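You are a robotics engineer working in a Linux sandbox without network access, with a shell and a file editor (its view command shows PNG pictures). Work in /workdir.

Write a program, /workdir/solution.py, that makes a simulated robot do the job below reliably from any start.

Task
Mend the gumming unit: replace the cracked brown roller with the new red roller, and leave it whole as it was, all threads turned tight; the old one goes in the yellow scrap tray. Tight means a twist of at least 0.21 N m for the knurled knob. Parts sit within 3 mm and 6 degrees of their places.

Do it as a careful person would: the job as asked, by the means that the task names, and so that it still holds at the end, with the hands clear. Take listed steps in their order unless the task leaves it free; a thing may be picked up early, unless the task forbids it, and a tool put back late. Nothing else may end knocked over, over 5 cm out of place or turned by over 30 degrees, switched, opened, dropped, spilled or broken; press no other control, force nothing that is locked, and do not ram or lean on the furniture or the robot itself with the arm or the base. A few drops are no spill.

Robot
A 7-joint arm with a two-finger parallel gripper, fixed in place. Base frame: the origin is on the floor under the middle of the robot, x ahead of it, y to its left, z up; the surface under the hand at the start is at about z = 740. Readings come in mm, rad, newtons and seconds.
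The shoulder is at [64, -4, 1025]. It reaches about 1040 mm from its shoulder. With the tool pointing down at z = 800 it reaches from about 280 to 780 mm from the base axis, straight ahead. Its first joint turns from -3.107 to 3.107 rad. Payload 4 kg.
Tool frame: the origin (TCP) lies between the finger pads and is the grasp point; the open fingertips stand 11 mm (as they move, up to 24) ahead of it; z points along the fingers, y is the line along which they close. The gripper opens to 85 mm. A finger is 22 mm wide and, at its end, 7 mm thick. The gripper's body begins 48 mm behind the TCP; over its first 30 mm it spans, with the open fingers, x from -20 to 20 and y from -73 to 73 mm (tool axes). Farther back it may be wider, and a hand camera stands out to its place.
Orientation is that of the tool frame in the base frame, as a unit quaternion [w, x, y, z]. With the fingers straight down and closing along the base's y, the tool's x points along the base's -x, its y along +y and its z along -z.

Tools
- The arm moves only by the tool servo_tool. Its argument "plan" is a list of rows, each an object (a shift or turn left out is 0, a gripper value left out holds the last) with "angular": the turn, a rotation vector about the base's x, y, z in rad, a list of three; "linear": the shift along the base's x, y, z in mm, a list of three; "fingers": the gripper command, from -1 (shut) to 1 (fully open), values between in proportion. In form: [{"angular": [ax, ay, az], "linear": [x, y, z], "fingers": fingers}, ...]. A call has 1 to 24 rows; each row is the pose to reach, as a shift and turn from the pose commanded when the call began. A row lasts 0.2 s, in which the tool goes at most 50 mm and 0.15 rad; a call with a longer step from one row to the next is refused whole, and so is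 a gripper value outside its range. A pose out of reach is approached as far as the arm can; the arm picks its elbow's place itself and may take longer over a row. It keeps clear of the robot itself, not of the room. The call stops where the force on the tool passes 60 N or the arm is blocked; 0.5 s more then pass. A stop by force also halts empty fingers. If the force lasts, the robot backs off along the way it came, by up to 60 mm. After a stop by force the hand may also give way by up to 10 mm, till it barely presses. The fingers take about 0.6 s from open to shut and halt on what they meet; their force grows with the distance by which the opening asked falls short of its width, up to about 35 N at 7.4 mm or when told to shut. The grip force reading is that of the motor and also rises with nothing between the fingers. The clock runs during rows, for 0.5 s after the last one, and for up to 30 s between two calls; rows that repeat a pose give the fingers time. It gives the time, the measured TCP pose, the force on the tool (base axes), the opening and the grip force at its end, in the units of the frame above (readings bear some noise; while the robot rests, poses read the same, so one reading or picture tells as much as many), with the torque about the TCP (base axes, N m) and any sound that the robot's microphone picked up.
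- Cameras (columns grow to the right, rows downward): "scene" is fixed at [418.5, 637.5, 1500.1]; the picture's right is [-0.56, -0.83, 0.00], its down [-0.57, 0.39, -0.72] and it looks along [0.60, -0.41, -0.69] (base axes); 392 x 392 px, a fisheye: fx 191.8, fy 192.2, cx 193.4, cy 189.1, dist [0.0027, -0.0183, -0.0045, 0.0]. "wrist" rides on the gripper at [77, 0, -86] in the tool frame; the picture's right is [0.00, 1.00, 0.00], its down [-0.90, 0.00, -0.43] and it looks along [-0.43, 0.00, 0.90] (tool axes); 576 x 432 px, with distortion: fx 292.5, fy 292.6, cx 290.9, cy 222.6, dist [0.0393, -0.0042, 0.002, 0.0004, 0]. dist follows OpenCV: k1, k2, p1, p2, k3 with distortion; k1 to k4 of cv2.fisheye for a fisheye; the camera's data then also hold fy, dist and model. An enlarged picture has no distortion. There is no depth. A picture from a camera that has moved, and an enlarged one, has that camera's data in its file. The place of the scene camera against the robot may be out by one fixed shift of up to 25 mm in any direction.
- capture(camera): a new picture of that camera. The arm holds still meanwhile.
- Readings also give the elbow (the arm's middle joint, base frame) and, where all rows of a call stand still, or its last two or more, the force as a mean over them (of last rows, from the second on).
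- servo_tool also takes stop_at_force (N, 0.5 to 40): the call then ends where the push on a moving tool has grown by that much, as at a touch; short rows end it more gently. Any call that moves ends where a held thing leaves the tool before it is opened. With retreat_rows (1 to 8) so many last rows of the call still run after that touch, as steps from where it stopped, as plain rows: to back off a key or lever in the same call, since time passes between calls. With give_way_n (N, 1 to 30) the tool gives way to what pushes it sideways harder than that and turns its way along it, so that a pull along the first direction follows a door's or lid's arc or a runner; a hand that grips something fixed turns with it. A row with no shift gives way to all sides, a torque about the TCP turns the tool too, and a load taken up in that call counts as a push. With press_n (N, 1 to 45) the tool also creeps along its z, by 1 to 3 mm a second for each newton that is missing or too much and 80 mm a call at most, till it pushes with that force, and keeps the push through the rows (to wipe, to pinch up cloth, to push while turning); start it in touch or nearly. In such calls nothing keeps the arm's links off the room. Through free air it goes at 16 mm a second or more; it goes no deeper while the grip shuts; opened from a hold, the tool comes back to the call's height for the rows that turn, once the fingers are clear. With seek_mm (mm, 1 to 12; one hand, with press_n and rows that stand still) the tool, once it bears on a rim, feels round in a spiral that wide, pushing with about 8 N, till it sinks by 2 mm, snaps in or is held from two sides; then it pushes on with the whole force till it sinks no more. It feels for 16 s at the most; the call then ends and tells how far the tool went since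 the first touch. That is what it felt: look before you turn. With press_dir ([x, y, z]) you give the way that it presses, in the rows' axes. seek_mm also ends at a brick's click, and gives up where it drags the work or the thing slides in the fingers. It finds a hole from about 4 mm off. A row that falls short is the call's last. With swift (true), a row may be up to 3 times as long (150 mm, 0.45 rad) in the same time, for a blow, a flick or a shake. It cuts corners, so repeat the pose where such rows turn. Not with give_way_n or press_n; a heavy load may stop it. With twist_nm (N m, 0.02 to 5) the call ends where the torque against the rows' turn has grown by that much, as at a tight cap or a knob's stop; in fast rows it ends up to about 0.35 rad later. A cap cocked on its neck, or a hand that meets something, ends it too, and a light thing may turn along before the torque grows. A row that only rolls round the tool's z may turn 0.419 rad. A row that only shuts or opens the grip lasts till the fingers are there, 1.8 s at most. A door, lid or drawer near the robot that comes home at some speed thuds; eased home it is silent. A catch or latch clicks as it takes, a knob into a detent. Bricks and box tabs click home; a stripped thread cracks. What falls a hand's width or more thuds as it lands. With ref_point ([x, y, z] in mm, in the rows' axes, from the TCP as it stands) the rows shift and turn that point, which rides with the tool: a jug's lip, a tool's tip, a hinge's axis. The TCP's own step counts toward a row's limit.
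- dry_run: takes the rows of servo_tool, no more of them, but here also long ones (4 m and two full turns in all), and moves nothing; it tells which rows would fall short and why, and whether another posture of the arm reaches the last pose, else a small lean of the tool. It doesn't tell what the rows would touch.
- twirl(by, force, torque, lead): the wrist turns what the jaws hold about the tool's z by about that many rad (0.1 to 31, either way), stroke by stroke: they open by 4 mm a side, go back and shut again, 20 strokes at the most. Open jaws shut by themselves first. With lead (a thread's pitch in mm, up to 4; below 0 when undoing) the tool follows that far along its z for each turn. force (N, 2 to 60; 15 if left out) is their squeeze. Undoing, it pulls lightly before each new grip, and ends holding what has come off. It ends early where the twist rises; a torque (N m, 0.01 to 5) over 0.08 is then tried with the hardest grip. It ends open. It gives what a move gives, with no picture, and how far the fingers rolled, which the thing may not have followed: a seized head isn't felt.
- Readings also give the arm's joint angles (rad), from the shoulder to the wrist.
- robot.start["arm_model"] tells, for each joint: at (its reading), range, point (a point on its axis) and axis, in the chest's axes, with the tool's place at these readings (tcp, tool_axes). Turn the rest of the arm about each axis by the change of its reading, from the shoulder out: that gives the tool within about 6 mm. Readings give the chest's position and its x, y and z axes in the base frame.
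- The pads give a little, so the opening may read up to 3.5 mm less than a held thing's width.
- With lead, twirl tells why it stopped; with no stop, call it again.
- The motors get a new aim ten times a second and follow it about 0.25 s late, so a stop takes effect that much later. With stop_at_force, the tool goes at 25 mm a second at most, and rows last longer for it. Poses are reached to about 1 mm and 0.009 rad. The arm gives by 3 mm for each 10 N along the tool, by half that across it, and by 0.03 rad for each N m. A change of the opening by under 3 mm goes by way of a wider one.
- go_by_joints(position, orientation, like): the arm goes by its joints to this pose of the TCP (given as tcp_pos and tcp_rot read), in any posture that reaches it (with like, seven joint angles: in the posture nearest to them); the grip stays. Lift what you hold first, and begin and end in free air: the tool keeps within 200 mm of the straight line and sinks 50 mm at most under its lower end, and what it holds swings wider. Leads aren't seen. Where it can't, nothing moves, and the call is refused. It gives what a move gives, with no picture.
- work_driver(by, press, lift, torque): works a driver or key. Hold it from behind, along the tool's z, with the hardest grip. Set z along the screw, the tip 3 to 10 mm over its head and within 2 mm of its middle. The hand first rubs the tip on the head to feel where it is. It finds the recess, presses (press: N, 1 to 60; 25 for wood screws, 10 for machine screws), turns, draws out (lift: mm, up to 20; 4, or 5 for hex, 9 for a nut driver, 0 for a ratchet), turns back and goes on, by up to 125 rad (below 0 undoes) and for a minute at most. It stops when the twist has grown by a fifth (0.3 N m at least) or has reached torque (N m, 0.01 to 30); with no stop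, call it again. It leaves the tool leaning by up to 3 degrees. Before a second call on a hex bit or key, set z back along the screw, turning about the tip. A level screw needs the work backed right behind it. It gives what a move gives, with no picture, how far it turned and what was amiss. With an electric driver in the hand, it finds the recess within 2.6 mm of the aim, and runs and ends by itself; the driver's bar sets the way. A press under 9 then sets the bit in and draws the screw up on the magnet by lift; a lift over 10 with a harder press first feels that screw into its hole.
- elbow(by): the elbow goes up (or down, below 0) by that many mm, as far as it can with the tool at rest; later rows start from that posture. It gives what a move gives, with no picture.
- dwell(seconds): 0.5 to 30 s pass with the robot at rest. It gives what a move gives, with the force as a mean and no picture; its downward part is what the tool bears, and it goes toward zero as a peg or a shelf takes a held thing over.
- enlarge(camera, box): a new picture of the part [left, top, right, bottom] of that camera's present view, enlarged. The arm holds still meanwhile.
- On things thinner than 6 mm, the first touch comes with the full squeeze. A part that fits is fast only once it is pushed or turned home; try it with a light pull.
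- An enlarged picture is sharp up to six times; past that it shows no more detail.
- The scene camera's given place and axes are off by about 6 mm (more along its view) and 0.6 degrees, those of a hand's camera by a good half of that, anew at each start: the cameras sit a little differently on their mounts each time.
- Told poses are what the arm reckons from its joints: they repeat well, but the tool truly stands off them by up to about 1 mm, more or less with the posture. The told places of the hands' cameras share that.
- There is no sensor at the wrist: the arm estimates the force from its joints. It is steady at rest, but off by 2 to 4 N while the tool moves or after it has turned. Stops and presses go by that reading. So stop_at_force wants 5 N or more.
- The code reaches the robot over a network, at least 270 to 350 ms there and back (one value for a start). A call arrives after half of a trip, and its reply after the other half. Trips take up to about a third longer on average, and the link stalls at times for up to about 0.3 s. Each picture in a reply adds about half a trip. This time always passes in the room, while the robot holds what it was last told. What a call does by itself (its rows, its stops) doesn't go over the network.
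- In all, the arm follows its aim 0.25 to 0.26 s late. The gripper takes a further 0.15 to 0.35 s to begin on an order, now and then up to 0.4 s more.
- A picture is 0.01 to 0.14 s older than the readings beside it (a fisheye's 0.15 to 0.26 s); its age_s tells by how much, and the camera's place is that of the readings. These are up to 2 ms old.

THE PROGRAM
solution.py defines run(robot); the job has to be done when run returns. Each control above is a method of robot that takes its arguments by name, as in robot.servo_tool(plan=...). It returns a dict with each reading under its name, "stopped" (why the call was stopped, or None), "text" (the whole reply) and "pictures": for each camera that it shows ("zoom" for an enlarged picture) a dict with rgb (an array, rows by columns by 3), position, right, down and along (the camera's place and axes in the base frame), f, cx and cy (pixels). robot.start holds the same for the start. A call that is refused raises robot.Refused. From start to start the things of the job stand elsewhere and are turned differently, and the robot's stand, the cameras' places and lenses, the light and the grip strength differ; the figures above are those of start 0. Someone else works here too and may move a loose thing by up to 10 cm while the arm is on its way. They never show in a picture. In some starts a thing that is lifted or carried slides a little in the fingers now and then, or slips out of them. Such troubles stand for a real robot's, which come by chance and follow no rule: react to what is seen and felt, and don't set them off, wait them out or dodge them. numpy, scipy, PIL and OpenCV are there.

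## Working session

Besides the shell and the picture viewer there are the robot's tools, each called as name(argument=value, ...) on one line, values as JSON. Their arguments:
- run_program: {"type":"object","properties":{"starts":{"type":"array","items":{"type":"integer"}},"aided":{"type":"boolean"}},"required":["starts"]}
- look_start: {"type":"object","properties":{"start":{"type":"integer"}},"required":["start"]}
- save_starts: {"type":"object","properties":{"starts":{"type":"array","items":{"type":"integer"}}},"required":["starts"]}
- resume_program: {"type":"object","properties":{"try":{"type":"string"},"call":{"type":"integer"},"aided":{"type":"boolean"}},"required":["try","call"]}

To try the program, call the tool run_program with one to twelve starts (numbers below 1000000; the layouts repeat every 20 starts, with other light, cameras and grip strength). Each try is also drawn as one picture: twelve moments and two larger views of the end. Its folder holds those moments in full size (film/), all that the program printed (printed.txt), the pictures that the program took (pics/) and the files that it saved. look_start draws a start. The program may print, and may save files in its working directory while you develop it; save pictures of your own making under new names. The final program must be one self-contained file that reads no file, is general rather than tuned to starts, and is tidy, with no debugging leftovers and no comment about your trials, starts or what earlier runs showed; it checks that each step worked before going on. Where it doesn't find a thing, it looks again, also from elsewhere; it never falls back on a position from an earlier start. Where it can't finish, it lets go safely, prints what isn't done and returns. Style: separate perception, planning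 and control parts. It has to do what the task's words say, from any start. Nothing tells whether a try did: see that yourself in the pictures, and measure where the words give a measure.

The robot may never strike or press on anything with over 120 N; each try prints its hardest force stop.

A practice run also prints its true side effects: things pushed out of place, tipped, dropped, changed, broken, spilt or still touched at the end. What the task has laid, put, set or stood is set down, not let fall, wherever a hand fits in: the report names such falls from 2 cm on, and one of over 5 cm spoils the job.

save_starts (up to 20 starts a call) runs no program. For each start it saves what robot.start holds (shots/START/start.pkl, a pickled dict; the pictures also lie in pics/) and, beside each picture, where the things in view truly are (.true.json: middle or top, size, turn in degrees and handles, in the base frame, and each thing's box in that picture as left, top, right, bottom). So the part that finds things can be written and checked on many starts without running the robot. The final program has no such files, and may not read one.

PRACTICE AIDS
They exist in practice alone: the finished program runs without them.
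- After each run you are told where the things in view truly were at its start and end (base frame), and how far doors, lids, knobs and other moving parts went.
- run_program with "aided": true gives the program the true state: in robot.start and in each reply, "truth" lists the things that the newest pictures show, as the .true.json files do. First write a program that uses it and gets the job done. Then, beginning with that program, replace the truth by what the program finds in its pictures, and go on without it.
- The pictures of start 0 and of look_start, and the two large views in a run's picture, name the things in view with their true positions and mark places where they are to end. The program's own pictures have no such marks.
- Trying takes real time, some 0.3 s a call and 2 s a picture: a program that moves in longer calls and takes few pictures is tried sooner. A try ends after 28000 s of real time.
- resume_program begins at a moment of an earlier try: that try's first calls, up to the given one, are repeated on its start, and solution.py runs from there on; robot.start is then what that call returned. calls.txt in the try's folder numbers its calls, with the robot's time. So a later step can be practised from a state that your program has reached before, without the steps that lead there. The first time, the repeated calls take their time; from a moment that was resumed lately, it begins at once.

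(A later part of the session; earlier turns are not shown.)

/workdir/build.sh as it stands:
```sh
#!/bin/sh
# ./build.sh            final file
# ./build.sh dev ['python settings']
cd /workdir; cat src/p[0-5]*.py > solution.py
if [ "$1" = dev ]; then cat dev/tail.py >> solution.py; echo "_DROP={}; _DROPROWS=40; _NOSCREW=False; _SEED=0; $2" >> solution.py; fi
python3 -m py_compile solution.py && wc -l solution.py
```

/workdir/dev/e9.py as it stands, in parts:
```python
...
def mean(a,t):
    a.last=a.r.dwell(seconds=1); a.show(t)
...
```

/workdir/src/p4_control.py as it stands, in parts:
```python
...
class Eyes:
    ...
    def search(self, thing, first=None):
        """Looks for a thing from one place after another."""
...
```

```bash
cd /workdir; cut -c1-230 runs/024_start9/log.txt | grep -v "^.\{6\}   > servo" ; cat runs/024_start9/printed.txt
```

```text
   0.0 ATTEMPT take off the blue roller
   0.0 STATE 160
   0.0 RECOVER
   0.0 STATE 160
   0.0 SEARCH frame
 499.5   fit v0 FRAME up1 sup 0.73 at [629.9   10.04 739.28] yaw 0.002 d [ 0.46  0.23 -0.23] r[0. 0. 1.] 
 499.5 SEARCH blue roller
 503.0   fit v1 ROLLER up1 sup 0.51 at [640.73  98.81 754.35] yaw 2.037 d [15.9  -7.98 -7.28] r[ 0.  0. -6.] 
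 503.0   fit v1 ROLLER up1 sup 0.45 at [652.22  70.15 791.03] yaw 2.038 d [-20.4   -5.49   3.39] r[ 0.  0. -4.] 
 503.0   fit v1 ROLLER up1 sup 0.39 at [636.91  92.86 807.96] yaw 1.983 d [ 0.81 -2.5  -7.67] r[  0.   0. -60.] 
 503.0   fit v1 ROLLER up1 sup 0.34 at [642.68  79.65 846.16] yaw 2.043 d [-19.98  -1.97   0.53] r[0. 0. 1.] 
 503.0 INSPECT blue roller
 513.1   fit v2 ROLLER up1 sup 0.35 at [632.14 101.73 769.39] yaw 2.085 d [6.47 6.36 8.75] r[-0. 42. 48.] 
 513.1   fit v2 ROLLER up1 sup 0.85 at [636.52  92.78 832.3 ] yaw 2.110 d [ 8.48  0.46 -1.24] r[  0. -59. -18.] 
 513.1 INSPECTED True blue roller kind 0  (array([636.52,  92.78, 832.3 ]), 121, np.float64(0.67)) true ([637.0, 93.0, 834.0], -60.0, 64) v2
 513.1 ATTEMPT take off the blue roller
 513.1 STATE 168
 513.1 SURVEY
 517.6   fit v4 FRAME up1 sup 0.80 at [630.43  10.16 740.23] yaw 0.000 d [0.54 0.11 0.95] r[ 0.  0. -2.] 
 517.6 TAKE blue roller
 523.0   fit v5 ROLLER up1 sup 0.87 at [636.26  93.61 832.88] yaw 2.111 d [ 1.02 -0.19 -0.07] r[0. 0. 0.] 
 523.0 LIFT blue roller
 542.8 ALIGN blue roller
 546.3   fit v6 ROLLER up1 sup 0.82 at [ 469.48 -318.89  903.  ] yaw 1.569 d [-0.24 -0.06  0.9 ] r[-0.  1.  7.] 
 546.3 GRIP [-0.24 -0.06  0.9 ] r[-0.  1.  7.] aim-pose [1.89 0.57 1.35] r[-6. -2. -4.]
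 546.3 LOWER
 555.6 GAP 0.24 blue roller
 561.7   fit v7 ROLLER up1 sup 0.91 at [ 470.65 -351.99  756.78] yaw 1.571 d [-0.13  0.55 -0.5 ] r[ 0.  0. -0.] 
 561.7 ATTEMPT withdraw
 561.7 STATE 191
left: []
```

View /workdir/runs/024_start9/film.png

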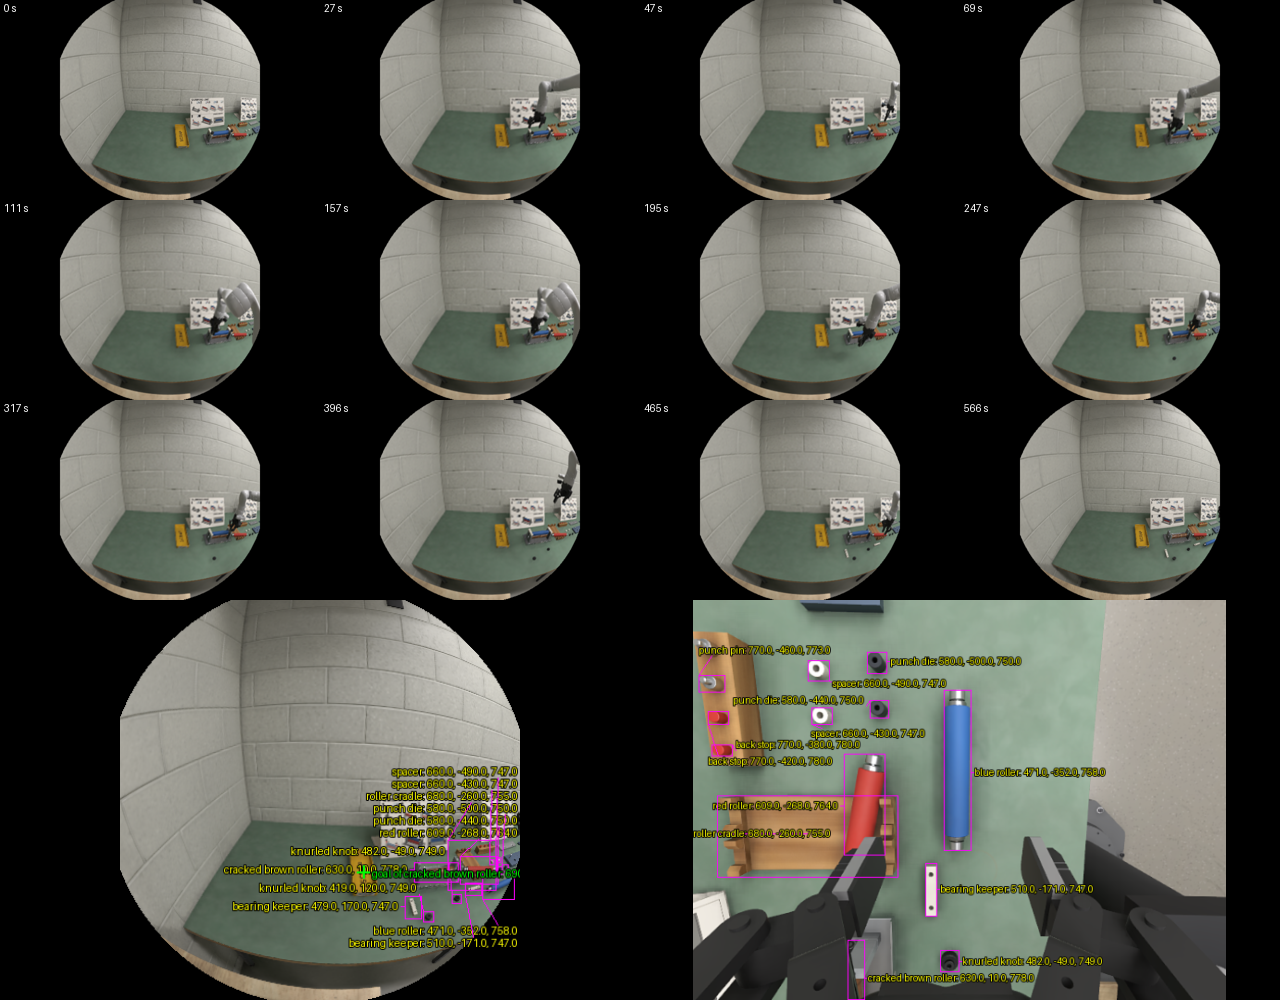

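```bash
cd /workdir; ./build.sh dev "_DROP={'knob':0.45,'keeper':0.45,'roller':0.55}; _NOSCREW=True; _SEED=2; _DROPROWS=26"
```

```text
1818 solution.py
```

run_program(starts=[7,20,23,31,32,35,36,38], aided=true)

```text
start 7: the program ran to its end; ended at 802 s after 247 calls; force stops 0; side effects: none; picture: runs/025_start7/film.png
truly, at the start (base frame, mm): red roller middle [526.0, -358.0, 764.0], turned -65.0 degrees; blue roller middle [530.0, -90.0, 814.0], turned -90.0 degrees; bearing keeper middle [530.0, 15.0, 833.0], turned -90.0 degrees; bearing keeper middle [530.0, -195.0, 833.0], turned -90.0 degrees; knurled knob middle [503.0, 15.0, 849.0], turned -90.0 degrees; knurled knob middle [503.0, -195.0, 849.0], turned -90.0 degrees; cracked brown roller middle [530.0, -90.0, 778.0], turned -90.0 degrees; scrap top [590.0, 250.0, 744.0], turned -90.0 degrees; roller frame middle [530.0, -90.0, 796.0], turned -90.0 degrees; roller leaflet middle [834.0, -33.0, 873.0], turned -88.0 degrees
truly, at the end (base frame, mm): red roller middle [526.0, -358.0, 764.0], turned -65.0 degrees; blue roller middle [529.0, -90.0, 814.0], turned -89.0 degrees; bearing keeper middle [528.0, 16.0, 833.0], turned -90.0 degrees; bearing keeper middle [530.0, -195.0, 833.0], turned -89.0 degrees; knurled knob middle [503.0, -195.0, 849.0], turned -89.0 degrees; cracked brown roller middle [529.0, -90.0, 778.0], turned -89.0 degrees; scrap top [590.0, 250.0, 744.0], turned -90.0 degrees; bench scale middle [-90.0, 460.0, 909.0], turned 3.0 degrees
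take off the left knob: the knob is not between the fingers
take off the left knob: the left knob is nowhere to be seen
take off the left knob: the left knob is nowhere to be seen
take off the left knob: the left knob is nowhere to be seen
Not done: take off the left knob; take off the right knob; take off the left keeper; take off the right keeper; take off the blue roller; put the brown roller in the scrap tray; fit the red roller; fit the blue roller; fit the right keeper; fit the left keeper; fit the right knob; fit the left knob; see that the brown roller is still in the scrap tray

start 20: the program ran to its end; ended at 276 s after 108 calls; force stops 0; side effects: none; picture: runs/025_start20/film.png
truly, at the start (base frame, mm): red roller middle [413.0, -92.0, 758.0], turned -79.0 degrees; blue roller middle [580.0, -40.0, 814.0], turned -90.0 degrees; bearing keeper middle [580.0, 65.0, 833.0], turned -90.0 degrees; bearing keeper middle [580.0, -145.0, 833.0], turned -90.0 degrees; knurled knob middle [553.0, 65.0, 849.0], turned -90.0 degrees; knurled knob middle [553.0, -145.0, 849.0], turned -90.0 degrees; cracked brown roller middle [580.0, -40.0, 778.0], turned -90.0 degrees; scrap top [640.0, 300.0, 744.0], turned -90.0 degrees; roller frame middle [580.0, -40.0, 796.0], turned -90.0 degrees
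truly, at the end (base frame, mm): red roller middle [413.0, -92.0, 758.0], turned -79.0 degrees; blue roller middle [580.0, -40.0, 814.0], turned -90.0 degrees; bearing keeper middle [580.0, 65.0, 833.0], turned -90.0 degrees; bearing keeper middle [580.0, -145.0, 833.0], turned -90.0 degrees; knurled knob middle [539.0, 110.0, 749.0], turned 90.0 degrees; knurled knob middle [553.0, -145.0, 849.0], turned -90.0 degrees; cracked brown roller middle [580.0, -40.0, 778.0], turned -90.0 degrees; scrap top [640.0, 300.0, 744.0], turned -90.0 degrees; roller frame middle [580.0, -40.0, 796.0], turned -90.0 degrees; roller cradle middle [630.0, -310.0, 755.0], turned 0.0 degrees; roller leaflet middle [872.0, -110.0, 873.0], turned -86.0 degrees
take off the left knob: it slipped out of the fingers
take off the left knob: there is no room to set it upright
take off the left knob: there is no room to set it upright
take off the left knob: there is no room to set it upright
take off the left knob: there is no room to set it upright
take off the left knob: there is no room to set it upright
take off the left knob: there is no room to set it upright
take off the left knob: there is no room to set it upright
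take off the left knob: there is no room to set it upright
take off the left knob: there is no room to set it upright
Not done: take off the left knob; take off the right knob; take off the left keeper; take off the right keeper; take off the blue roller; put the brown roller in the scrap tray; fit the red roller; fit the blue roller; fit the right keeper; fit the left keeper; fit the right knob; fit the left knob; see that the brown roller is still in the scrap tray

start 23: the program ran to its end; ended at 1058 s after 472 calls; force stops 0; side effects: none; picture: runs/025_start23/film.png
truly, at the start (base frame, mm): red roller middle [671.0, -299.0, 764.0], turned -132.0 degrees; blue roller middle [680.0, 10.0, 814.0], turned -90.0 degrees; bearing keeper middle [680.0, 115.0, 833.0], turned -90.0 degrees; bearing keeper middle [680.0, -95.0, 833.0], turned -90.0 degrees; knurled knob middle [653.0, 115.0, 849.0], turned -90.0 degrees; knurled knob middle [653.0, -95.0, 849.0], turned -90.0 degrees; cracked brown roller middle [680.0, 10.0, 778.0], turned -90.0 degrees; scrap top [740.0, 350.0, 744.0], turned -90.0 degrees
truly, at the end (base frame, mm): red roller middle [680.0, 9.0, 778.0], turned -90.0 degrees; blue roller middle [680.0, 9.0, 814.0], turned -90.0 degrees; bearing keeper middle [680.0, 116.0, 833.0], turned -90.0 degrees; bearing keeper middle [680.0, -95.0, 833.0], turned -90.0 degrees; knurled knob middle [653.0, 115.0, 855.0], turned -91.0 degrees; knurled knob middle [653.0, -95.0, 855.0], turned -163.0 degrees; cracked brown roller middle [739.0, 351.0, 762.0], turned 0.0 degrees; scrap top [739.0, 350.0, 744.0], turned -90.0 degrees; yellow scrap tray middle [739.0, 350.0, 755.0], turned -90.0 degrees; roller frame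 middle [680.0, 10.0, 796.0], turned -90.0 degrees
take off the left keeper: it slipped out of the fingers
take off the left keeper: it slipped out of the fingers
fit the red roller: it slipped out of the fingers
fit the blue roller: it slipped out of the fingers
fit the right keeper: it slipped out of the fingers
fit the right knob: it slipped out of the fingers
fit the right knob: it slipped out of the fingers
fit the right knob: the arm was stopped: stopped in row 1: the held thing left the tool; the commanded pose is now the measured one
The unit is mended.

start 31: the program ran to its end; ended at 1590 s after 608 calls; force stops 0; side effects: none; picture: runs/025_start31/film.png
truly, at the start (base frame, mm): red roller middle [582.0, -449.0, 767.0], turned -5.0 degrees; blue roller middle [630.0, -140.0, 814.0], turned -90.0 degrees; bearing keeper middle [630.0, -35.0, 833.0], turned -90.0 degrees; bearing keeper middle [630.0, -245.0, 833.0], turned -90.0 degrees; knurled knob middle [603.0, -35.0, 849.0], turned -90.0 degrees; knurled knob middle [603.0, -245.0, 849.0], turned -90.0 degrees; cracked brown roller middle [630.0, -140.0, 778.0], turned -90.0 degrees; scrap top [690.0, 200.0, 744.0], turned -90.0 degrees; roller frame middle [630.0, -140.0, 796.0], turned -90.0 degrees
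truly, at the end (base frame, mm): red roller middle [630.0, -141.0, 778.0], turned -90.0 degrees; blue roller middle [630.0, -141.0, 814.0], turned -90.0 degrees; bearing keeper middle [631.0, -35.0, 833.0], turned -90.0 degrees; bearing keeper middle [630.0, -245.0, 833.0], turned -90.0 degrees; knurled knob middle [628.0, -33.0, 854.0], turned 36.0 degrees; knurled knob middle [603.0, -245.0, 855.0], turned 54.0 degrees; cracked brown roller middle [691.0, 199.0, 762.0], turned 0.0 degrees; scrap top [691.0, 200.0, 744.0], turned -90.0 degrees; pen middle [85.0, 771.0, 975.0], turned 118.0 degrees; pen middle [98.0, 794.0, 975.0], turned -180.0 degrees; pen pot middle [69.0, 796.0, 949.0], turned 0.0 degrees; bench scale middle [10.0, 410.0, 909.0], turned 3.0 degrees
truly, parts that move: bench scale tare button slides from 0 (shut) to 2 (open) mm: -0 at the start, -0 to -0 on the way, -0 at the end
take off the right knob: it slipped out of the fingers
take off the right keeper: it slipped out of the fingers
take off the blue roller: it slipped out of the fingers
fit the red roller: it slipped out of the fingers
fit the red roller: it slipped out of the fingers
fit the left knob: it slipped out of the fingers
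fit the left knob: the left knob is nowhere to be seen
fit the left knob: the left knob is nowhere to be seen
fit the left knob: the left knob is nowhere to be seen
Not done: fit the left knob; see that the brown roller is still in the scrap tray

start 32: the program ran to its end; ended at 926 s after 416 calls; force stops 0; side effects: none; picture: runs/025_start32/film.png
truly, at the start (base frame, mm): red roller middle [575.0, -381.0, 764.0], turned -18.0 degrees; blue roller middle [530.0, -140.0, 814.0], turned -90.0 degrees; bearing keeper middle [530.0, -35.0, 833.0], turned -90.0 degrees; bearing keeper middle [530.0, -245.0, 833.0], turned -90.0 degrees; knurled knob middle [503.0, -35.0, 849.0], turned -90.0 degrees; knurled knob middle [503.0, -245.0, 849.0], turned -90.0 degrees; cracked brown roller middle [530.0, -140.0, 778.0], turned -90.0 degrees; scrap top [590.0, 200.0, 744.0], turned -90.0 degrees; yellow scrap tray middle [590.0, 200.0, 755.0], turned -90.0 degrees
truly, at the end (base frame, mm): red roller middle [530.0, -140.0, 778.0], turned -90.0 degrees; blue roller middle [529.0, -141.0, 814.0], turned -90.0 degrees; bearing keeper middle [529.0, -35.0, 833.0], turned -90.0 degrees; bearing keeper middle [530.0, -245.0, 833.0], turned -90.0 degrees; knurled knob middle [502.0, -35.0, 855.0], turned 37.0 degrees; knurled knob middle [503.0, -245.0, 855.0], turned 31.0 degrees; cracked brown roller middle [590.0, 204.0, 762.0], turned -179.0 degrees; scrap top [590.0, 204.0, 744.0], turned -89.0 degrees; yellow scrap tray middle [590.0, 204.0, 755.0], turned -89.0 degrees; roller frame middle [530.0, -140.0, 796.0], turned -90.0 degrees; roller leaflet middle [848.0, -163.0, 873.0], turned -88.0 degrees
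take off the left knob: it slipped out of the fingers
take off the left keeper: it slipped out of the fingers
put the brown roller in the scrap tray: it slipped out of the fingers
fit the blue roller: it slipped out of the fingers
The unit is mended.

start 35: the program ran to its end; ended at 1228 s after 552 calls; force stops 0; side effects: none; picture: runs/025_start35/film.png
truly, at the start (base frame, mm): red roller middle [564.0, -410.0, 764.0], turned -99.0 degrees; blue roller middle [530.0, -140.0, 814.0], turned -90.0 degrees; bearing keeper middle [530.0, -35.0, 833.0], turned -90.0 degrees; bearing keeper middle [530.0, -245.0, 833.0], turned -90.0 degrees; knurled knob middle [503.0, -35.0, 849.0], turned -90.0 degrees; knurled knob middle [503.0, -245.0, 849.0], turned -90.0 degrees; cracked brown roller middle [530.0, -140.0, 778.0], turned -90.0 degrees; scrap top [590.0, 200.0, 744.0], turned -90.0 degrees; roller frame middle [530.0, -140.0, 796.0], turned -90.0 degrees; yellow scrap tray middle [590.0, 200.0, 755.0], turned -90.0 degrees
truly, at the end (base frame, mm): red roller middle [530.0, -140.0, 778.0], turned -90.0 degrees; blue roller middle [531.0, -140.0, 814.0], turned -90.0 degrees; bearing keeper middle [530.0, -35.0, 833.0], turned -90.0 degrees; bearing keeper middle [531.0, -245.0, 833.0], turned -90.0 degrees; knurled knob middle [503.0, -35.0, 855.0], turned 86.0 degrees; knurled knob middle [503.0, -245.0, 855.0], turned 66.0 degrees; cracked brown roller middle [593.0, 201.0, 762.0], turned 0.0 degrees; scrap top [591.0, 200.0, 744.0], turned -90.0 degrees; yellow scrap tray middle [591.0, 200.0, 755.0], turned -90.0 degrees; roller frame middle [530.0, -140.0, 796.0], turned -90.0 degrees; roller leaflet middle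 [849.0, -155.0, 873.0], turned -82.0 degrees
take off the left knob: it slipped out of the fingers
take off the right knob: it slipped out of the fingers
take off the left keeper: it slipped out of the fingers
take off the right keeper: it slipped out of the fingers
take off the blue roller: it slipped out of the fingers
take off the blue roller: it slipped out of the fingers
fit the right keeper: it has slid in the fingers
fit the left keeper: it slipped out of the fingers
The unit is mended.

start 36: the program ran to its end; ended at 1247 s after 564 calls; force stops 0; side effects: none; picture: runs/025_start36/film.png
truly, at the start (base frame, mm): red roller middle [524.0, -414.0, 764.0], turned 120.0 degrees; blue roller middle [580.0, -140.0, 814.0], turned -90.0 degrees; bearing keeper middle [580.0, -35.0, 833.0], turned -90.0 degrees; bearing keeper middle [580.0, -245.0, 833.0], turned -90.0 degrees; knurled knob middle [553.0, -35.0, 849.0], turned -90.0 degrees; knurled knob middle [553.0, -245.0, 849.0], turned -90.0 degrees; cracked brown roller middle [580.0, -140.0, 778.0], turned -90.0 degrees; scrap top [640.0, 200.0, 744.0], turned -90.0 degrees; yellow scrap tray middle [640.0, 200.0, 755.0], turned -90.0 degrees
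truly, at the end (base frame, mm): red roller middle [579.0, -139.0, 778.0], turned 90.0 degrees; blue roller middle [579.0, -139.0, 814.0], turned -90.0 degrees; bearing keeper middle [579.0, -35.0, 833.0], turned -89.0 degrees; bearing keeper middle [579.0, -245.0, 833.0], turned -90.0 degrees; knurled knob middle [552.0, -35.0, 855.0], turned -160.0 degrees; knurled knob middle [552.0, -245.0, 855.0], turned -161.0 degrees; cracked brown roller middle [640.0, 200.0, 762.0], turned 180.0 degrees; scrap top [641.0, 200.0, 744.0], turned -90.0 degrees; yellow scrap tray middle [641.0, 200.0, 755.0], turned -90.0 degrees; roller leaflet middle [799.0, -108.0, 873.0], turned -84.0 degrees; roller frame middle [579.0, -140.0, 796.0], turned -90.0 degrees
take off the right knob: it slipped out of the fingers
take off the left keeper: it slipped out of the fingers
fit the red roller: it slipped out of the fingers
fit the left keeper: it slipped out of the fingers
fit the left keeper: it slipped out of the fingers
fit the right knob: it slipped out of the fingers
fit the left knob: it slipped out of the fingers
The unit is mended.

start 38: the program ran to its end; ended at 1063 s after 475 calls; force stops 0; side effects: none; picture: runs/025_start38/film.png
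truly, at the start (base frame, mm): red roller middle [513.0, -436.0, 764.0], turned -146.0 degrees; blue roller middle [630.0, -140.0, 814.0], turned -90.0 degrees; bearing keeper middle [630.0, -35.0, 833.0], turned -90.0 degrees; bearing keeper middle [630.0, -245.0, 833.0], turned -90.0 degrees; knurled knob middle [603.0, -35.0, 849.0], turned -90.0 degrees; knurled knob middle [603.0, -245.0, 849.0], turned -90.0 degrees; cracked brown roller middle [630.0, -140.0, 778.0], turned -90.0 degrees; scrap top [690.0, 200.0, 744.0], turned -90.0 degrees; yellow scrap tray middle [690.0, 200.0, 755.0], turned -90.0 degrees; roller frame middle [630.0, -140.0, 796.0], turned -90.0 degrees
truly, at the end (base frame, mm): red roller middle [629.0, -140.0, 778.0], turned -90.0 degrees; blue roller middle [630.0, -140.0, 814.0], turned -90.0 degrees; bearing keeper middle [629.0, -35.0, 833.0], turned -90.0 degrees; bearing keeper middle [629.0, -244.0, 833.0], turned -90.0 degrees; knurled knob middle [602.0, -35.0, 855.0], turned -94.0 degrees; knurled knob middle [603.0, -245.0, 855.0], turned 33.0 degrees; cracked brown roller middle [690.0, 201.0, 762.0], turned 0.0 degrees; scrap top [690.0, 200.0, 744.0], turned -90.0 degrees; yellow scrap tray middle [690.0, 200.0, 755.0], turned -90.0 degrees; roller frame middle [629.0, -140.0, 796.0], turned -90.0 degrees; roller leaflet middle [876.0, -195.0, 873.0], turned -84.0 degrees
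take off the left keeper: it slipped out of the fingers
take off the right keeper: it slipped out of the fingers
put the brown roller in the scrap tray: it slipped out of the fingers
fit the red roller: it slipped out of the fingers
fit the red roller: the fingers met something on the way down
fit the red roller: it slipped out of the fingers
fit the red roller: the fingers met something on the way down
fit the red roller: the fingers met something on the way down
fit the red roller: there is no room for the hand
fit the blue roller: it slipped out of the fingers
fit the blue roller: it slipped out of the fingers
fit the blue roller: the arm was stopped: stopped in row 2: the held thing left the tool; the commanded pose is now the measured one
The unit is mended.
```

```bash
cd /workdir/runs; sed -n 28,90p 025_start7/log.txt | cut -c1-260
```

```text
  51.8   > servo 18 [-76.  -99.6   0. ] [-0.  -0.  -2.2]  -> [508.3, -422.3, 1034.1] F [0.6, 0.4, -0.6] Mz 0.48 w 85.3 j3/7 -0.075 -1.014 
  51.8   fit v8 ROLLER up1 sup 0.85 at [ 523.64 -358.66  761.9 ] yaw 2.029 d [ 0.92  3.75 -2.07] r[-0. -4.  4.] 
  51.8   fit v8 ROLLER up1 sup 0.86 at [ 523.6  -358.66  761.92] yaw 2.029 d [-3.83 -0.45  0.32] r[ 0.  1. -3.] 
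  51.8 INSPECTED True red roller kind 0  (array([ 523.6 , -358.66,  761.92]), 116, np.float64(0.0)) true ([526.0, -358.0, 764.0], -65.0, 0) v8
  51.8 SURVEY
  57.5   > servo 17 [-65.8 329.7 120.5] [-0.26 -0.22  1.75]  -> [442.2, -92.1, 1154.7] F [-0.8, -0.1, -0.1] Mz 0.43 w 85.3 j3/7 -0.436 0.354 
  57.5   fit v10 FRAME up1 sup 0.74 at [528.41 -90.83 741.08] yaw 0.014 d [0.61 0.38 1.46] r[0. 0. 1.] 
  57.5 ATTEMPT take off the left knob
  57.5 STATE 24
  57.5 SURVEY
  61.9   > servo 3 [ 0.1 -0.1 -0.1] [ 0.  0. -0.]  -> [442.5, -92.1, 1154.6] F [0.1, -1.3, 0.3] Mz 0.46 w 85.3 j3/7 -0.442 0.346 
  61.9   fit v11 FRAME up1 sup 0.72 at [528.26 -90.83 740.69] yaw 0.014 d [0.47 0.39 1.07] r[0. 0. 1.] 
  61.9 TAKE left knob
  66.0   > servo 9 [  57.   105.7 -243.5] [-0.   0.3 -0. ]  -> [499.2, 12.9, 911.1] F [-0.4, -1.6, 0.2] Mz 0.58 w 42.4 j3/7 -0.508 -0.286 
  66.0   fit v12 FRAME up1 sup 0.84 at [528.35 -91.49 740.1 ] yaw 0.014 d [ 0.54 -0.28  0.48] r[0. 0. 0.] 
  66.0   fit v12 KNOB up1 sup 0.76 at [499.81  13.13 839.82] yaw 0.014 d [-0.12 -0.   -0.28] r[0. 0. 0.] 
  66.0 LIFT left knob
  68.0   > servo 1 [ 0.5 -0.1  0. ] [ 0. -0.  0.]  -> [500.1, 13.0, 911.4] F [-0.1, -1.8, -0.4] Mz 0.55 w 42.4 j3/7 -0.508 -0.286 
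  70.6   > servo 9 [  0.    0.  -43.8] [ 0. -0.  0.] {'stop_at_force': 7} -> [499.9, 12.8, 866.8] F [-0.4, 1.6, 0.3] Mz 0.0 w 42.4 j3/7 -0.496 -0.337 
  72.8   > servo 2 [0. 0. 0.] [0. 0. 0.]  -> [500.0, 14.2, 867.5] F [-0.9, 3.7, 0.9] Mz 0.14 w 28.0 j3/7 -0.499 -0.335 
  72.8 UNSCREW left knob
  77.8   > servo 10 [0. 0. 0.] [ 0.   -0.   -2.01]  -> [501.6, 12.9, 868.0] F [4.5, 1.2, 1.9] Mz -0.23 w 27.6 j3/7 1.009 -1.375 
  82.3   > servo 12 [0. 0. 0.] [-0.   0.   4.7]  -> [499.5, 15.9, 865.5] F [-1.1, 7.0, -1.7] Mz -0.4 w 27.6 j3/7 -1.283 1.812 
  88.9   > servo 16 [0.  0.  0.7] [ 0.   -0.   -4.16]  -> [502.0, 13.3, 868.4] F [3.3, -1.1, -2.0] Mz -0.12 w 27.6 j3/7 1.344 -0.632 
  93.1   > servo 12 [0. 0. 0.] [-0.   0.   4.7]  -> [498.2, 15.1, 864.8] F [-4.1, 6.9, -6.9] Mz -0.37 w 27.6 j3/7 -1.401 2.274 
 100.5   > servo 17 [0.  0.  0.7] [ 0.   -0.   -4.62]  -> [501.0, 13.6, 868.9] F [4.2, 0.6, -1.3] Mz -0.08 w 27.6 j3/7 1.321 -0.574 
 105.0   > servo 12 [0. 0. 0.] [-0.   0.   4.7]  -> [498.6, 14.7, 865.7] F [-2.6, 8.7, -8.0] Mz -0.48 w 27.6 j3/7 -1.326 2.405 
 112.4   > servo 17 [0.  0.  0.7] [ 0.   -0.   -4.75]  -> [500.6, 13.1, 869.4] F [-0.1, 0.0, -1.7] Mz 0.02 w 27.6 j3/7 1.297 -0.644 
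 116.8   > servo 12 [0. 0. 0.] [-0.   0.   4.7]  -> [498.4, 15.0, 866.1] F [-5.3, 8.4, -5.1] Mz -0.31 w 27.6 j3/7 -1.395 2.314 
 124.1   > servo 17 [0.  0.  0.7] [ 0.   -0.   -4.66]  -> [500.7, 13.5, 869.7] F [2.0, 0.5, -1.2] Mz -0.1 w 27.6 j3/7 1.339 -0.581 
 128.4   > servo 12 [0. 0. 0.] [-0.   0.   4.7]  -> [499.1, 15.1, 866.6] F [-4.2, 11.3, -9.7] Mz -0.37 w 27.6 j3/7 -1.407 2.342 
 135.7   > servo 17 [0.  0.  0.7] [ 0.   -0.   -4.69]  -> [501.1, 13.1, 870.7] F [1.9, 1.8, -1.3] Mz 0.07 w 27.2 j3/7 1.307 -0.595 
 140.0   > servo 12 [0. 0. 0.] [-0.   0.   4.7]  -> [498.4, 15.0, 867.5] F [-4.1, 9.2, -7.8] Mz -0.44 w 26.7 j3/7 -1.365 2.37 
 147.3   > servo 17 [0.  0.  0.7] [ 0.   -0.   -4.72]  -> [500.9, 13.4, 871.5] F [0.3, 1.8, 0.9] Mz -0.2 w 27.6 j3/7 1.412 -0.553 
 151.6   > servo 12 [0. 0. 0.] [-0.   0.   4.7]  -> [498.3, 15.0, 868.1] F [-4.0, 8.9, -5.1] Mz -0.53 w 27.6 j3/7 -1.344 2.37 
 159.2   > servo 17 [0.  0.  0.7] [ 0.   -0.   -4.72]  -> [500.8, 13.1, 872.3] F [1.3, 2.2, 0.5] Mz -0.04 w 27.2 j3/7 1.36 -0.602 
 163.5   > servo 12 [0. 0. 0.] [-0.   0.   4.7]  -> [498.3, 14.9, 869.2] F [-4.2, 10.1, -6.0] Mz -0.36 w 27.2 j3/7 -1.344 2.344 
 170.8   > servo 17 [0.  0.  0.7] [ 0.   -0.   -4.69]  -> [500.6, 13.2, 873.0] F [4.6, 0.9, -0.2] Mz -0.05 w 28.0 j3/7 1.323 -0.623 
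 175.1   > servo 12 [0. 0. 0.] [-0.   0.   4.7]  -> [500.6, 12.5, 873.9] F [1.5, 3.0, 0.7] Mz -0.4 w 28.0 j3/7 -1.433 2.307 
 182.1   > servo 17 [0.  0.  0.7] [ 0.   -0.   -4.66]  -> [500.3, 13.2, 875.3] F [0.5, 1.4, 3.4] Mz -0.29 w 0.0 j3/7 1.337 -0.578 ['heard: thud']
 182.1 TROUBLE in unscrew the knob is not between the fingers
 182.1 TROUBLE in lift the knob is not between the fingers
 182.1 TROUBLE in take the knob is not between the fingers
 182.1 RECOVER
 182.1 STATE 50
 184.3   > servo 2 [0. 0. 0.] [0. 0. 0.]  -> [500.0, 13.3, 875.3] F [1.0, 0.5, 0.3] Mz -0.16 w 30.0 j3/7 1.337 -0.578 
 185.5   > servo 2 [ 0.  0. 31.] [0. 0. 0.]  -> [499.9, 12.9, 904.7] F [0.8, 0.2, -0.7] Mz -0.08 w 30.0 j3/7 1.374 -0.616 
 185.5 SURVEY
 189.4   > servo 15 [ -56.9 -105.8  250. ] [-0.21 -0.25  1.39]  -> [442.9, -92.2, 1155.0] F [-0.3, 1.5, -0.2] Mz -0.17 w 85.3 j3/7 2.059 0.567 
 189.4   fit v13 FRAME up1 sup 0.74 at [528.38 -92.32 742.2 ] yaw 0.024 d [ 0.03 -0.83  2.1 ] r[ 0.  0. 10.] 
 189.4 TAKE left knob
 193.7   > servo 9 [  56.9  105.6 -243.7] [-0.   0.3 -0. ]  -> [500.1, 13.3, 910.7] F [-0.3, 0.7, -0.1] Mz 0.1 w 42.4 j3/7 2.182 -0.517 
 193.7   fit v14 FRAME up1 sup 0.57 at [528.5  -92.11 742.43] yaw 0.022 d [ 0.14 -0.62  2.33] r[0. 0. 9.] 
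 193.7 SEARCH frame
 197.1   > servo 8 [ 29.9   0.9 248.9] [ 0.01 -0.4   0.02]  -> [529.7, 13.6, 1159.9] F [-0.2, 0.8, -0.6] Mz -0.25 w 42.4 j3/7 1.854 -0.161 
 203.2   > go_by 0 [] []  -> [529.5, 14.0, 1159.4] F [-0.1, 2.9, -0.1] Mz -0.13 w 42.4 j3/7 0.112 0.012 
 205.2   > servo 6 [ -50.6  -95.8 -124.3] [ 0.01  0.1  -0.22]  -> [478.7, -81.6, 1036.4] F [0.4, -0.2, 0.8] Mz 0.0 w 85.3 j3/7 0.213 0.045 
 205.2   fit v15 FRAME up1 sup 0.80 at [525.9  -91.7  739.48] yaw 0.023 d [-2.45 -0.17 -0.62] r[ 0.  0. 10.] 
 208.4   > servo 6 [  17.5   94.4 -125.1] [0.02 0.3  0.21]  -> [496.6, 12.9, 910.0] F [-1.7, 1.5, 0.3] Mz 0.05 w 42.4 j3/7 0.112 0.054 
 208.4   fit v16 FRAME up1 sup 0.67 at [527.58 -91.79 740.81] yaw 0.022 d [ 1.68 -0.13  1.33] r[ 0.  0. -1.] 
 208.4   fit v16 KNOB up1 sup 0.15 at [501.26  12.19 839.59] yaw 0.022 d [ 3.12 -0.46 -0.93] r[0. 0. 0.] 
 208.4 SEARCH frame
 211.6   > servo 6 [-18.3 -94.8 124.6] [-0.03 -0.3  -0.21]  -> [478.3, -82.6, 1034.8] F [0.7, 0.8, -0.7] Mz -0.16 w 84.8 j3/7 0.208 0.04 
```

```bash
cd /workdir/runs; grep -c twirl 0*/calls.txt | grep -v ":0"; grep -h "twirl" 021_start2/log.txt 021_start13/log.txt | cut -c1-330; for r in 003_start4 004_start4 005_start4 006_start4; do echo == $r; grep -i -A3 "twirl\|rolled" $r/printed.txt | head -20 | cut -c1-250; done
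```

```text
005_start4/calls.txt:6
006_start4/calls.txt:3
014_start4/calls.txt:1
015_start4/calls.txt:2
019_start0/calls.txt:4
019_start17/calls.txt:4
019_start3/calls.txt:4
020_start0/calls.txt:2
021_start10/calls.txt:4
021_start13/calls.txt:4
021_start2/calls.txt:4
 954.5   > twirl 0 [] []  -> [530.7, 394.9, 870.3] F [1.0, -1.9, 0.0] Mz -0.19 w 41.6 j3/7 -0.192 -1.6 ['fingers rolled: 5.079', 'strokes: 4', 'stopped: the twist at the wrist rose to the torque asked for']
 967.2   > twirl 0 [] []  -> [530.4, 394.9, 870.1] F [0.8, -2.1, -0.4] Mz -0.05 w 41.6 j3/7 -0.119 -1.84 ['fingers rolled: 0.017', 'strokes: 2', 'stopped: the twist at the wrist rose to the torque asked for']
1123.5   > twirl 0 [] []  -> [380.6, 542.8, 867.5] F [1.3, -3.5, 1.2] Mz -0.13 w 41.6 j3/7 -0.143 -1.785 ['fingers rolled: 5.096', 'strokes: 4', 'stopped: the twist at the wrist rose to the torque asked for']
1135.6   > twirl 0 [] []  -> [380.5, 542.9, 867.4] F [1.2, -2.8, 0.1] Mz -0.14 w 40.2 j3/7 -0.12 -1.847 ['fingers rolled: 0.017', 'strokes: 2', 'stopped: the twist at the wrist rose to the torque asked for']
1071.6   > twirl 0 [] []  -> [599.1, 323.3, 867.7] F [-1.2, -1.4, 1.2] Mz -0.01 w 40.4 j3/7 -0.091 -1.808 ['fingers rolled: 4.904', 'strokes: 4', 'stopped: the twist at the wrist rose to the torque asked for']
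1084.1   > twirl 0 [] []  -> [599.1, 323.3, 867.4] F [-2.5, -0.2, 0.7] Mz -0.05 w 41.5 j3/7 -0.08 -1.813 ['fingers rolled: 0.017', 'strokes: 2', 'stopped: the twist at the wrist rose to the torque asked for']
1243.5   > twirl 0 [] []  -> [450.4, 472.4, 867.3] F [-2.6, -0.2, 3.6] Mz 0.14 w 41.2 j3/7 -0.07 -1.82 ['fingers rolled: 5.323', 'strokes: 4', 'stopped: the twist at the wrist rose to the torque asked for']
1256.0   > twirl 0 [] []  -> [450.2, 472.6, 867.1] F [-2.2, 0.1, 4.2] Mz 0.14 w 40.4 j3/7 -0.052 -1.861 ['fingers rolled: 0.017', 'strokes: 2', 'stopped: the twist at the wrist rose to the torque asked for']
== 003_start4
== 004_start4
== 005_start4
twirl t 57.0 p [553.2, 15.5, 867.2] q [0.003, 0.007, 1.0, 0.003] F [0.4, 0.7, 0.5] M [-0.01, 0.13, 0.06] w 41.7 g 0.0 stop None j [-0.461, 0.784, -0.84, 1.592, 0.642, 1.054, 2.571]
     >> ['mean force: [0.25, 0.51, 0.62]', 'fingers rolled: -6.283', 'strokes: 3']
    T knurled knob [553.0, 15.0, 850.0] -91.0 0
    T knurled knob [553.0, -195.0, 849.0] -90.0 0
    T roller frame [580.0, -90.0, 796.0] -90.0 0
twirl t 95.2 p [553.0, 15.4, 868.1] q [-0.002, 0.01, 1.0, 0.003] F [0.1, -0.2, -0.4] M [-0.04, 0.05, 0.06] w 41.7 g 0.0 stop None j [-0.466, 0.794, -0.857, 1.581, 0.653, 1.077, 2.559]
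     >> ['mean force: [0.15, -0.01, -0.44]', 'fingers rolled: -6.283', 'strokes: 3']
    T knurled knob [553.0, 15.0, 851.0] -91.0 0
    T knurled knob [553.0, -195.0, 849.0] -90.0 0
    T roller frame [580.0, -90.0, 796.0] -90.0 0
twirl t 133.7 p [553.0, 15.7, 869.6] q [-0.004, 0.009, 1.0, -0.003] F [0.3, -0.7, -0.4] M [0.08, 0.05, -0.08] w 41.7 g 0.0 stop None j [-0.459, 0.796, -0.86, 1.573, 0.66, 1.094, 2.552]
     >> ['mean force: [0.25, -0.78, -0.48]', 'fingers rolled: -6.283', 'strokes: 3']
    T knurled knob [553.0, 15.0, 852.0] -91.0 0
    T knurled knob [553.0, -195.0, 849.0] -90.0 0
    T roller frame [580.0, -90.0, 796.0] -90.0 0
twirl t 172.0 p [554.2, 15.4, 870.9] q [0.0, 0.012, 1.0, -0.006] F [0.2, -0.9, 0.1] M [0.09, 0.04, 0.02] w 41.7 g 0.1 stop None j [-0.442, 0.778, -0.829, 1.576, 0.641, 1.079, 2.559]
     >> ['mean force: [0.37, -0.71, 0.13]', 'fingers rolled: -6.283', 'strokes: 3']
    T knurled knob [553.0, 15.0, 853.0] -91.0 0
    T knurled knob [553.0, -195.0, 849.0] -90.0 0
    T roller frame [580.0, -90.0, 796.0] -90.0 0
== 006_start4
twirl t 109.8 p [552.9, 15.3, 869.8] q [0.003, -0.256, 0.967, -0.004] F [0.0, 0.2, 0.5] M [-0.3, 0.05, 0.07] w 41.7 g 0.0 stop None j [-0.525, 0.855, -1.011, 1.587, 0.787, 1.145, 2.99]
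     >> ['mean force: [-0.03, 0.18, 0.45]', 'fingers rolled: -16.232', 'strokes: 6']
    T knurled knob [553.0, 15.0, 852.0] 119.0 0
    T knurled knob [553.0, -195.0, 849.0] -90.0 0
twirl t 181.3 p [553.0, 15.3, 871.4] q [0.008, -0.255, 0.967, 0.005] F [1.4, -0.1, -0.5] M [0.1, 0.13, 0.01] w 41.7 g 0.2 stop None j [-0.548, 0.86, -1.03, 1.592, 0.785, 1.138, 2.991]
     >> ['mean force: [1.43, -0.18, -0.52]', 'fingers rolled: -12.566', 'strokes: 5']
    T knurled knob [553.0, 15.0, 854.0] 120.0 0
    T knurled knob [553.0, -195.0, 849.0] -90.0 0
twirl t 234.2 p [553.2, 15.1, 878.1] q [0.004, -0.255, 0.967, 0.007] F [1.2, 0.7, -0.3] M [-0.19, 0.27, 0.02] w 28.1 g 40.4 stop it has come off its thread and is still held j [-0.569, 0.888, -1.098, 1.573, 0.819, 1.196, 2.974]
     >> ['fingers rolled: -9.425', 'strokes: 4', 'stopped: it has come off its thread and is still held']
    T knurled knob [553.0, 15.0, 860.0] -60.0 0
    T knurled knob [553.0, -195.0, 849.0] -90.0 0
lift t 236.8 p [552.9, 15.2, 908.1] q [0.004, -0.255, 0.967, 0.007] F [-0.1, 1.5, -1.7] M [-0.42, 0.04, 0.1] w 28.1 g 39.5 stop None j [-0.579, 0.85, -1.127, 1.532, 0.778, 1.257, 3.002]
```

```bash
cd /workdir/runs; python3 - <<'E'
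import re,glob,numpy as np
for f in sorted(glob.glob('02[135]_start*/log.txt')):
    L=open(f).read().split('\n'); out=[]
    for i,l in enumerate(L):
        if ' UNSCREW' in l:
            rows=[]
            for m in L[i+1:i+30]:
                q=re.search(r'> servo (\d+) .*-> (\[.*?\]) F (\[.*?\]) Mz (\S+) w (\S+) j3/7 (\S+) (\S+)',m)
                if not q or 'stop_at_force' in m: break
                rows.append((int(q[1]),eval(q[2]),eval(q[3]),float(q[6]),float(q[7])))
            if len(rows)<8: continue
            a=rows[4:-4:2]; b=rows[5:-4:2]; n=min(len(a),len(b))
            d=np.mean([np.array(y[1])-x[1] for x,y in zip(a,b)],0); F=np.mean([y[2] for y in b],0)
            out.append('d%s F%s j3 %.1f..%.1f j7 %.1f..%.1f last dz %.1f'%(d.round(1),F.round(0),a[-1][3],b[-1][3],a[-1][4],b[-1][4],rows[-1][1][2]-rows[0][1][2]))
    print(f[:12],' | '.join(out[:2]))
E
```

```text
021_start10/ d[ 0.1 -0.3  0.6] F[5. 3. 2.] j3 1.2..-1.3 j7 -1.0..2.3 last dz 6.4 | d[ 0.1 -0.3  0.6] F[2. 3. 3.] j3 1.1..-1.2 j7 -1.1..2.3 last dz 7.1
021_start13/ d[ 0.8 -0.1  0.7] F[ 5.  1. -3.] j3 1.1..-1.0 j7 -1.4..2.3 last dz 5.6 | d[ 0.6 -0.3  0.5] F[ 4.  1. -2.] j3 1.0..-1.0 j7 -1.5..2.4 last dz 6.3
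021_start2/l d[ 1.1 -0.2  0.6] F[-0.  5.  1.] j3 0.9..-1.1 j7 -1.5..2.4 last dz 6.9 | d[ 0.6 -0.2  0.7] F[0. 5. 3.] j3 1.1..-1.1 j7 -1.3..2.4 last dz 6.4
021_start4/l d[-0.7  0.6  0.5] F[ 2.  6. -0.] j3 1.2..-1.2 j7 -0.9..2.3 last dz 6.0 | d[-0.4  0.6  0.4] F[ 2.  6. -2.] j3 1.2..-1.3 j7 -1.0..2.3 last dz 5.6
021_start5/l d[-0.2 -0.2  0.6] F[-0.  3. -1.] j3 1.2..-1.2 j7 -1.0..2.3 last dz 5.5 | d[-0.3  0.2  0.8] F[-1.  1.  3.] j3 1.1..-1.1 j7 -1.2..2.3 last dz 5.9
021_start8/l d[-0.5  0.6  0.5] F[-2.  4.  3.] j3 1.2..-1.3 j7 -0.9..2.3 last dz 6.8 | d[-0.2  0.4  0.4] F[-2.  3.  2.] j3 1.2..-1.2 j7 -0.9..2.4 last dz 6.3
023_start1/l d[-0.3  0.2  0.7] F[ 1. -2.  4.] j3 1.1..-1.1 j7 -1.3..2.3 last dz 5.6 | d[ 0.  -0.5  0.8] F[ 2. -3.  2.] j3 1.0..-1.1 j7 -1.4..2.4 last dz 5.6
023_start11/ d[0.  0.1 0.7] F[5. 2. 7.] j3 1.2..-1.2 j7 -1.0..2.4 last dz 7.1 | d[0.  0.3 0.7] F[ 5. -1.  6.] j3 1.1..-1.1 j7 -1.2..2.4 last dz 6.4
023_start12/ d[-0.5  0.1  0.6] F[ 2.  7. -2.] j3 1.4..-1.4 j7 -0.6..2.3 last dz 7.1 | d[ 0.  -0.8  0.6] F[ 1.  0. -3.] j3 1.2..-1.3 j7 -0.9..2.3 last dz 6.7
023_start14/ d[0.1 0.1 0.5] F[0. 4. 6.] j3 1.2..-1.3 j7 -0.9..2.3 last dz 6.5 | d[-0.3  0.5  0.6] F[-0.  6.  4.] j3 1.3..-1.3 j7 -0.9..2.3 last dz 6.6
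023_start15/ d[0.8 0.2 2.2] F[-5.  2.  7.] j3 1.4..-1.4 j7 -0.6..2.4 last dz 7.5 | d[ 0.8 -0.6  2.2] F[-5.  0.  6.] j3 1.2..-1.2 j7 -0.9..2.4 last dz 6.8
023_start6/l d[-0.1  0.1  0.7] F[-7. -0.  3.] j3 1.1..-1.2 j7 -1.1..2.4 last dz 6.5 | d[ 0.2 -0.3  0.6] F[-7. -1.  2.] j3 1.3..-1.2 j7 -0.9..2.4 last dz 6.8
023_start7/l d[-1.7  0.9 -3.4] F[-2.  7. -8.] j3 1.4..-1.4 j7 -0.6..2.4 last dz 5.8
023_start9/l d[-0.2  0.4  0.7] F[-5. -3.  7.] j3 1.1..-1.2 j7 -1.1..2.3 last dz 6.8 | d[ 0.2 -0.   0.7] F[-4. -4.  4.] j3 1.2..-1.1 j7 -1.1..2.4 last dz 5.9
025_start20/ d[-0.1  0.2  0.2] F[-6.  1.  1.] j3 1.3..-1.3 j7 -0.9..2.3 last dz 6.3
025_start23/ d[-0.   0.1  0.7] F[-3. -2.  1.] j3 1.0..-1.1 j7 -1.3..2.4 last dz 6.3 | d[ 0.  -0.   0.6] F[-2. -2.  1.] j3 1.2..-1.2 j7 -1.2..2.4 last dz 5.9
025_start31/ d[-0.6  0.5  0.7] F[-2.  3.  0.] j3 1.2..-1.1 j7 -1.0..2.4 last dz 5.6 | d[-0.2  0.7  0.6] F[-1.  4.  2.] j3 1.1..-1.1 j7 -1.3..2.4 last dz 4.3
025_start32/ d[ 0.  -0.2  0.8] F[2. 6. 1.] j3 1.3..-1.4 j7 -0.6..2.4 last dz 5.6 | d[-0.2 -0.   0.6] F[1. 2. 2.] j3 1.2..-1.2 j7 -0.9..2.3 last dz 5.5
025_start35/ d[-0.3 -0.   0.6] F[-6. -0.  1.] j3 1.3..-1.4 j7 -0.6..2.4 last dz 6.7 | d[-0.1 -0.2  0.4] F[-2.  1.  1.] j3 1.2..-1.2 j7 -0.9..2.4 last dz 5.5
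025_start36/ d[-0.7  0.9  0.9] F[-4.  4.  4.] j3 1.3..-1.2 j7 -0.8..2.4 last dz 6.4 | d[-0.1  0.6  0.9] F[-1.  4.  3.] j3 1.1..-1.2 j7 -1.1..2.3 last dz 6.2
025_start38/ d[ 0.1 -0.1  0.8] F[-6. -0.  0.] j3 1.2..-1.2 j7 -1.0..2.3 last dz 6.7 | d[ 0.  -0.3  0.9] F[-4.  1.  1.] j3 1.0..-1.2 j7 -1.3..2.3 last dz 6.6
025_start7/l d[-2.3  1.6 -3.2] F[-4.  9. -7.] j3 1.4..-1.3 j7 -0.6..2.4 last dz 7.3
```

```bash
cd /workdir; grep -n "twirl" dev/e*.py dev/base.py dev/src_v1/* | cut -c1-220; grep -A1 twirl runs/005_start4/printed.txt | tail -8 | cut -c1-260; grep -B1 -A2 "twirl" runs/014_start4/printed.txt runs/015_start4/printed.txt | cut -c1-300; cat runs/006_start4/calls.txt | tr '\n' ';'
```

```text
dev/e10.py:6:        a.last=robot.twirl(by=14,force=30,torque=0.3,lead=1); a.show('twirl');  a.truth('knob','frame')
dev/e3.py:13:        a.last=robot.twirl(by=-6.28,force=30,lead=-1.0); a.show('twirl')
dev/e4.py:14:    a.last=robot.twirl(by=-31,force=30,lead=-1.0); a.show('twirl')
dev/e4.py:16:    a.last=robot.twirl(by=-31,force=30,lead=-1.0); a.show('twirl')
dev/e4.py:19:        a.last=robot.twirl(by=-31,force=30,lead=-1.0); a.show('twirl')
dev/e9.py:22:    a.last=robot.twirl(by=2,force=30,torque=0.3,lead=1); a.show('twirl');  a.truth('knob','frame')
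dev/src_v1/p4_control.py:128:    def twirl(self, angle, torque):
dev/src_v1/p4_control.py:131:        self.reading = self.robot.twirl(by=angle, force=30, torque=torque, lead=THREAD_PITCH)
dev/src_v1/p5_job.py:197:            rolled, met = arm.twirl(2 * np.pi, TIGHT)
twirl t 172.0 p [554.2, 15.4, 870.9] q [0.0, 0.012, 1.0, -0.006] F [0.2, -0.9, 0.1] M [0.09, 0.04, 0.02] w 41.7 g 0.1 stop None j [-0.442, 0.778, -0.829, 1.576, 0.641, 1.079, 2.559]
     >> ['mean force: [0.37, -0.71, 0.13]', 'fingers rolled: -6.283', 'strokes: 3']
--
twirl t 210.6 p [553.3, 15.6, 872.0] q [0.003, 0.012, 1.0, -0.001] F [-0.6, -0.3, 0.6] M [0.1, -0.09, 0.14] w 41.7 g 0.1 stop None j [-0.459, 0.778, -0.845, 1.587, 0.646, 1.07, 2.555]
     >> ['mean force: [-0.66, -0.26, 0.39]', 'fingers rolled: -6.283', 'strokes: 3']
--
twirl t 249.1 p [553.4, 15.3, 873.2] q [0.005, 0.014, 1.0, 0.004] F [-0.1, 0.2, 1.1] M [-0.11, 0.04, 0.06] w 41.7 g 0.0 stop None j [-0.475, 0.78, -0.86, 1.59, 0.646, 1.066, 2.555]
     >> ['mean force: [-0.19, 0.24, 1.12]', 'fingers rolled: -6.283', 'strokes: 3']
runs/014_start4/printed.txt-    T roller frame [580.0, -90.0, 796.0] -90.0 0
runs/014_start4/printed.txt:twirl t 617.5 p [552.9, 15.4, 866.1] F [1.1, 3.2, -0.6] M [-0.52, 0.04, 0.1] w 40.5 g 0.1 stop  j7 -2.505
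runs/014_start4/printed.txt-     >> ['fingers rolled: 2.007', 'strokes: 2']
runs/014_start4/printed.txt-    T knurled knob [553.0, 15.0, 851.0] -137.0 0
--
runs/015_start4/printed.txt:twirl t 672.9 p [552.7, 15.2, 863.7] F [-1.0, 1.0, -0.7] M [-0.17, -0.2, 0.16] w 40.5 g 0.0 stop the twist at the wrist rose to the torque asked for j7 -1.578
runs/015_start4/printed.txt-     >> ['fingers rolled: 9.25', 'strokes: 5', 'stopped: the twist at the wrist rose to the torque asked for']
runs/015_start4/printed.txt-    T knurled knob [552.0, 15.0, 849.0] 48.0 0
1 8.1 s go_by_joints;2 9.9 s servo_tool;3 11.0 s servo_tool;4 12.0 s servo_tool;5 13.0 s servo_tool;6 14.1 s servo_tool;7 15.1 s servo_tool;8 16.2 s servo_tool;9 17.2 s servo_tool;10 18.3 s servo_tool;11 19.3 s servo_tool;12 20.3 s servo_tool;13 21.4 s servo_tool;14 22.4 s servo_tool;15 23.4 s servo_tool;16 24.5 s servo_tool;17 25.5 s servo_tool;18 26.6 s servo_tool;19 27.6 s servo_tool;20 28.6 s servo_tool;21 30.3 s servo_tool;22 31.9 s servo_tool;23 109.8 s twirl;24 110.1 s capture;25 181.3 s twirl;26 181.6 s capture;27 234.2 s twirl;28 234.6 s capture;29 236.8 s servo_tool;30 237.1 s capture;31 237.6 s enlarge;
```

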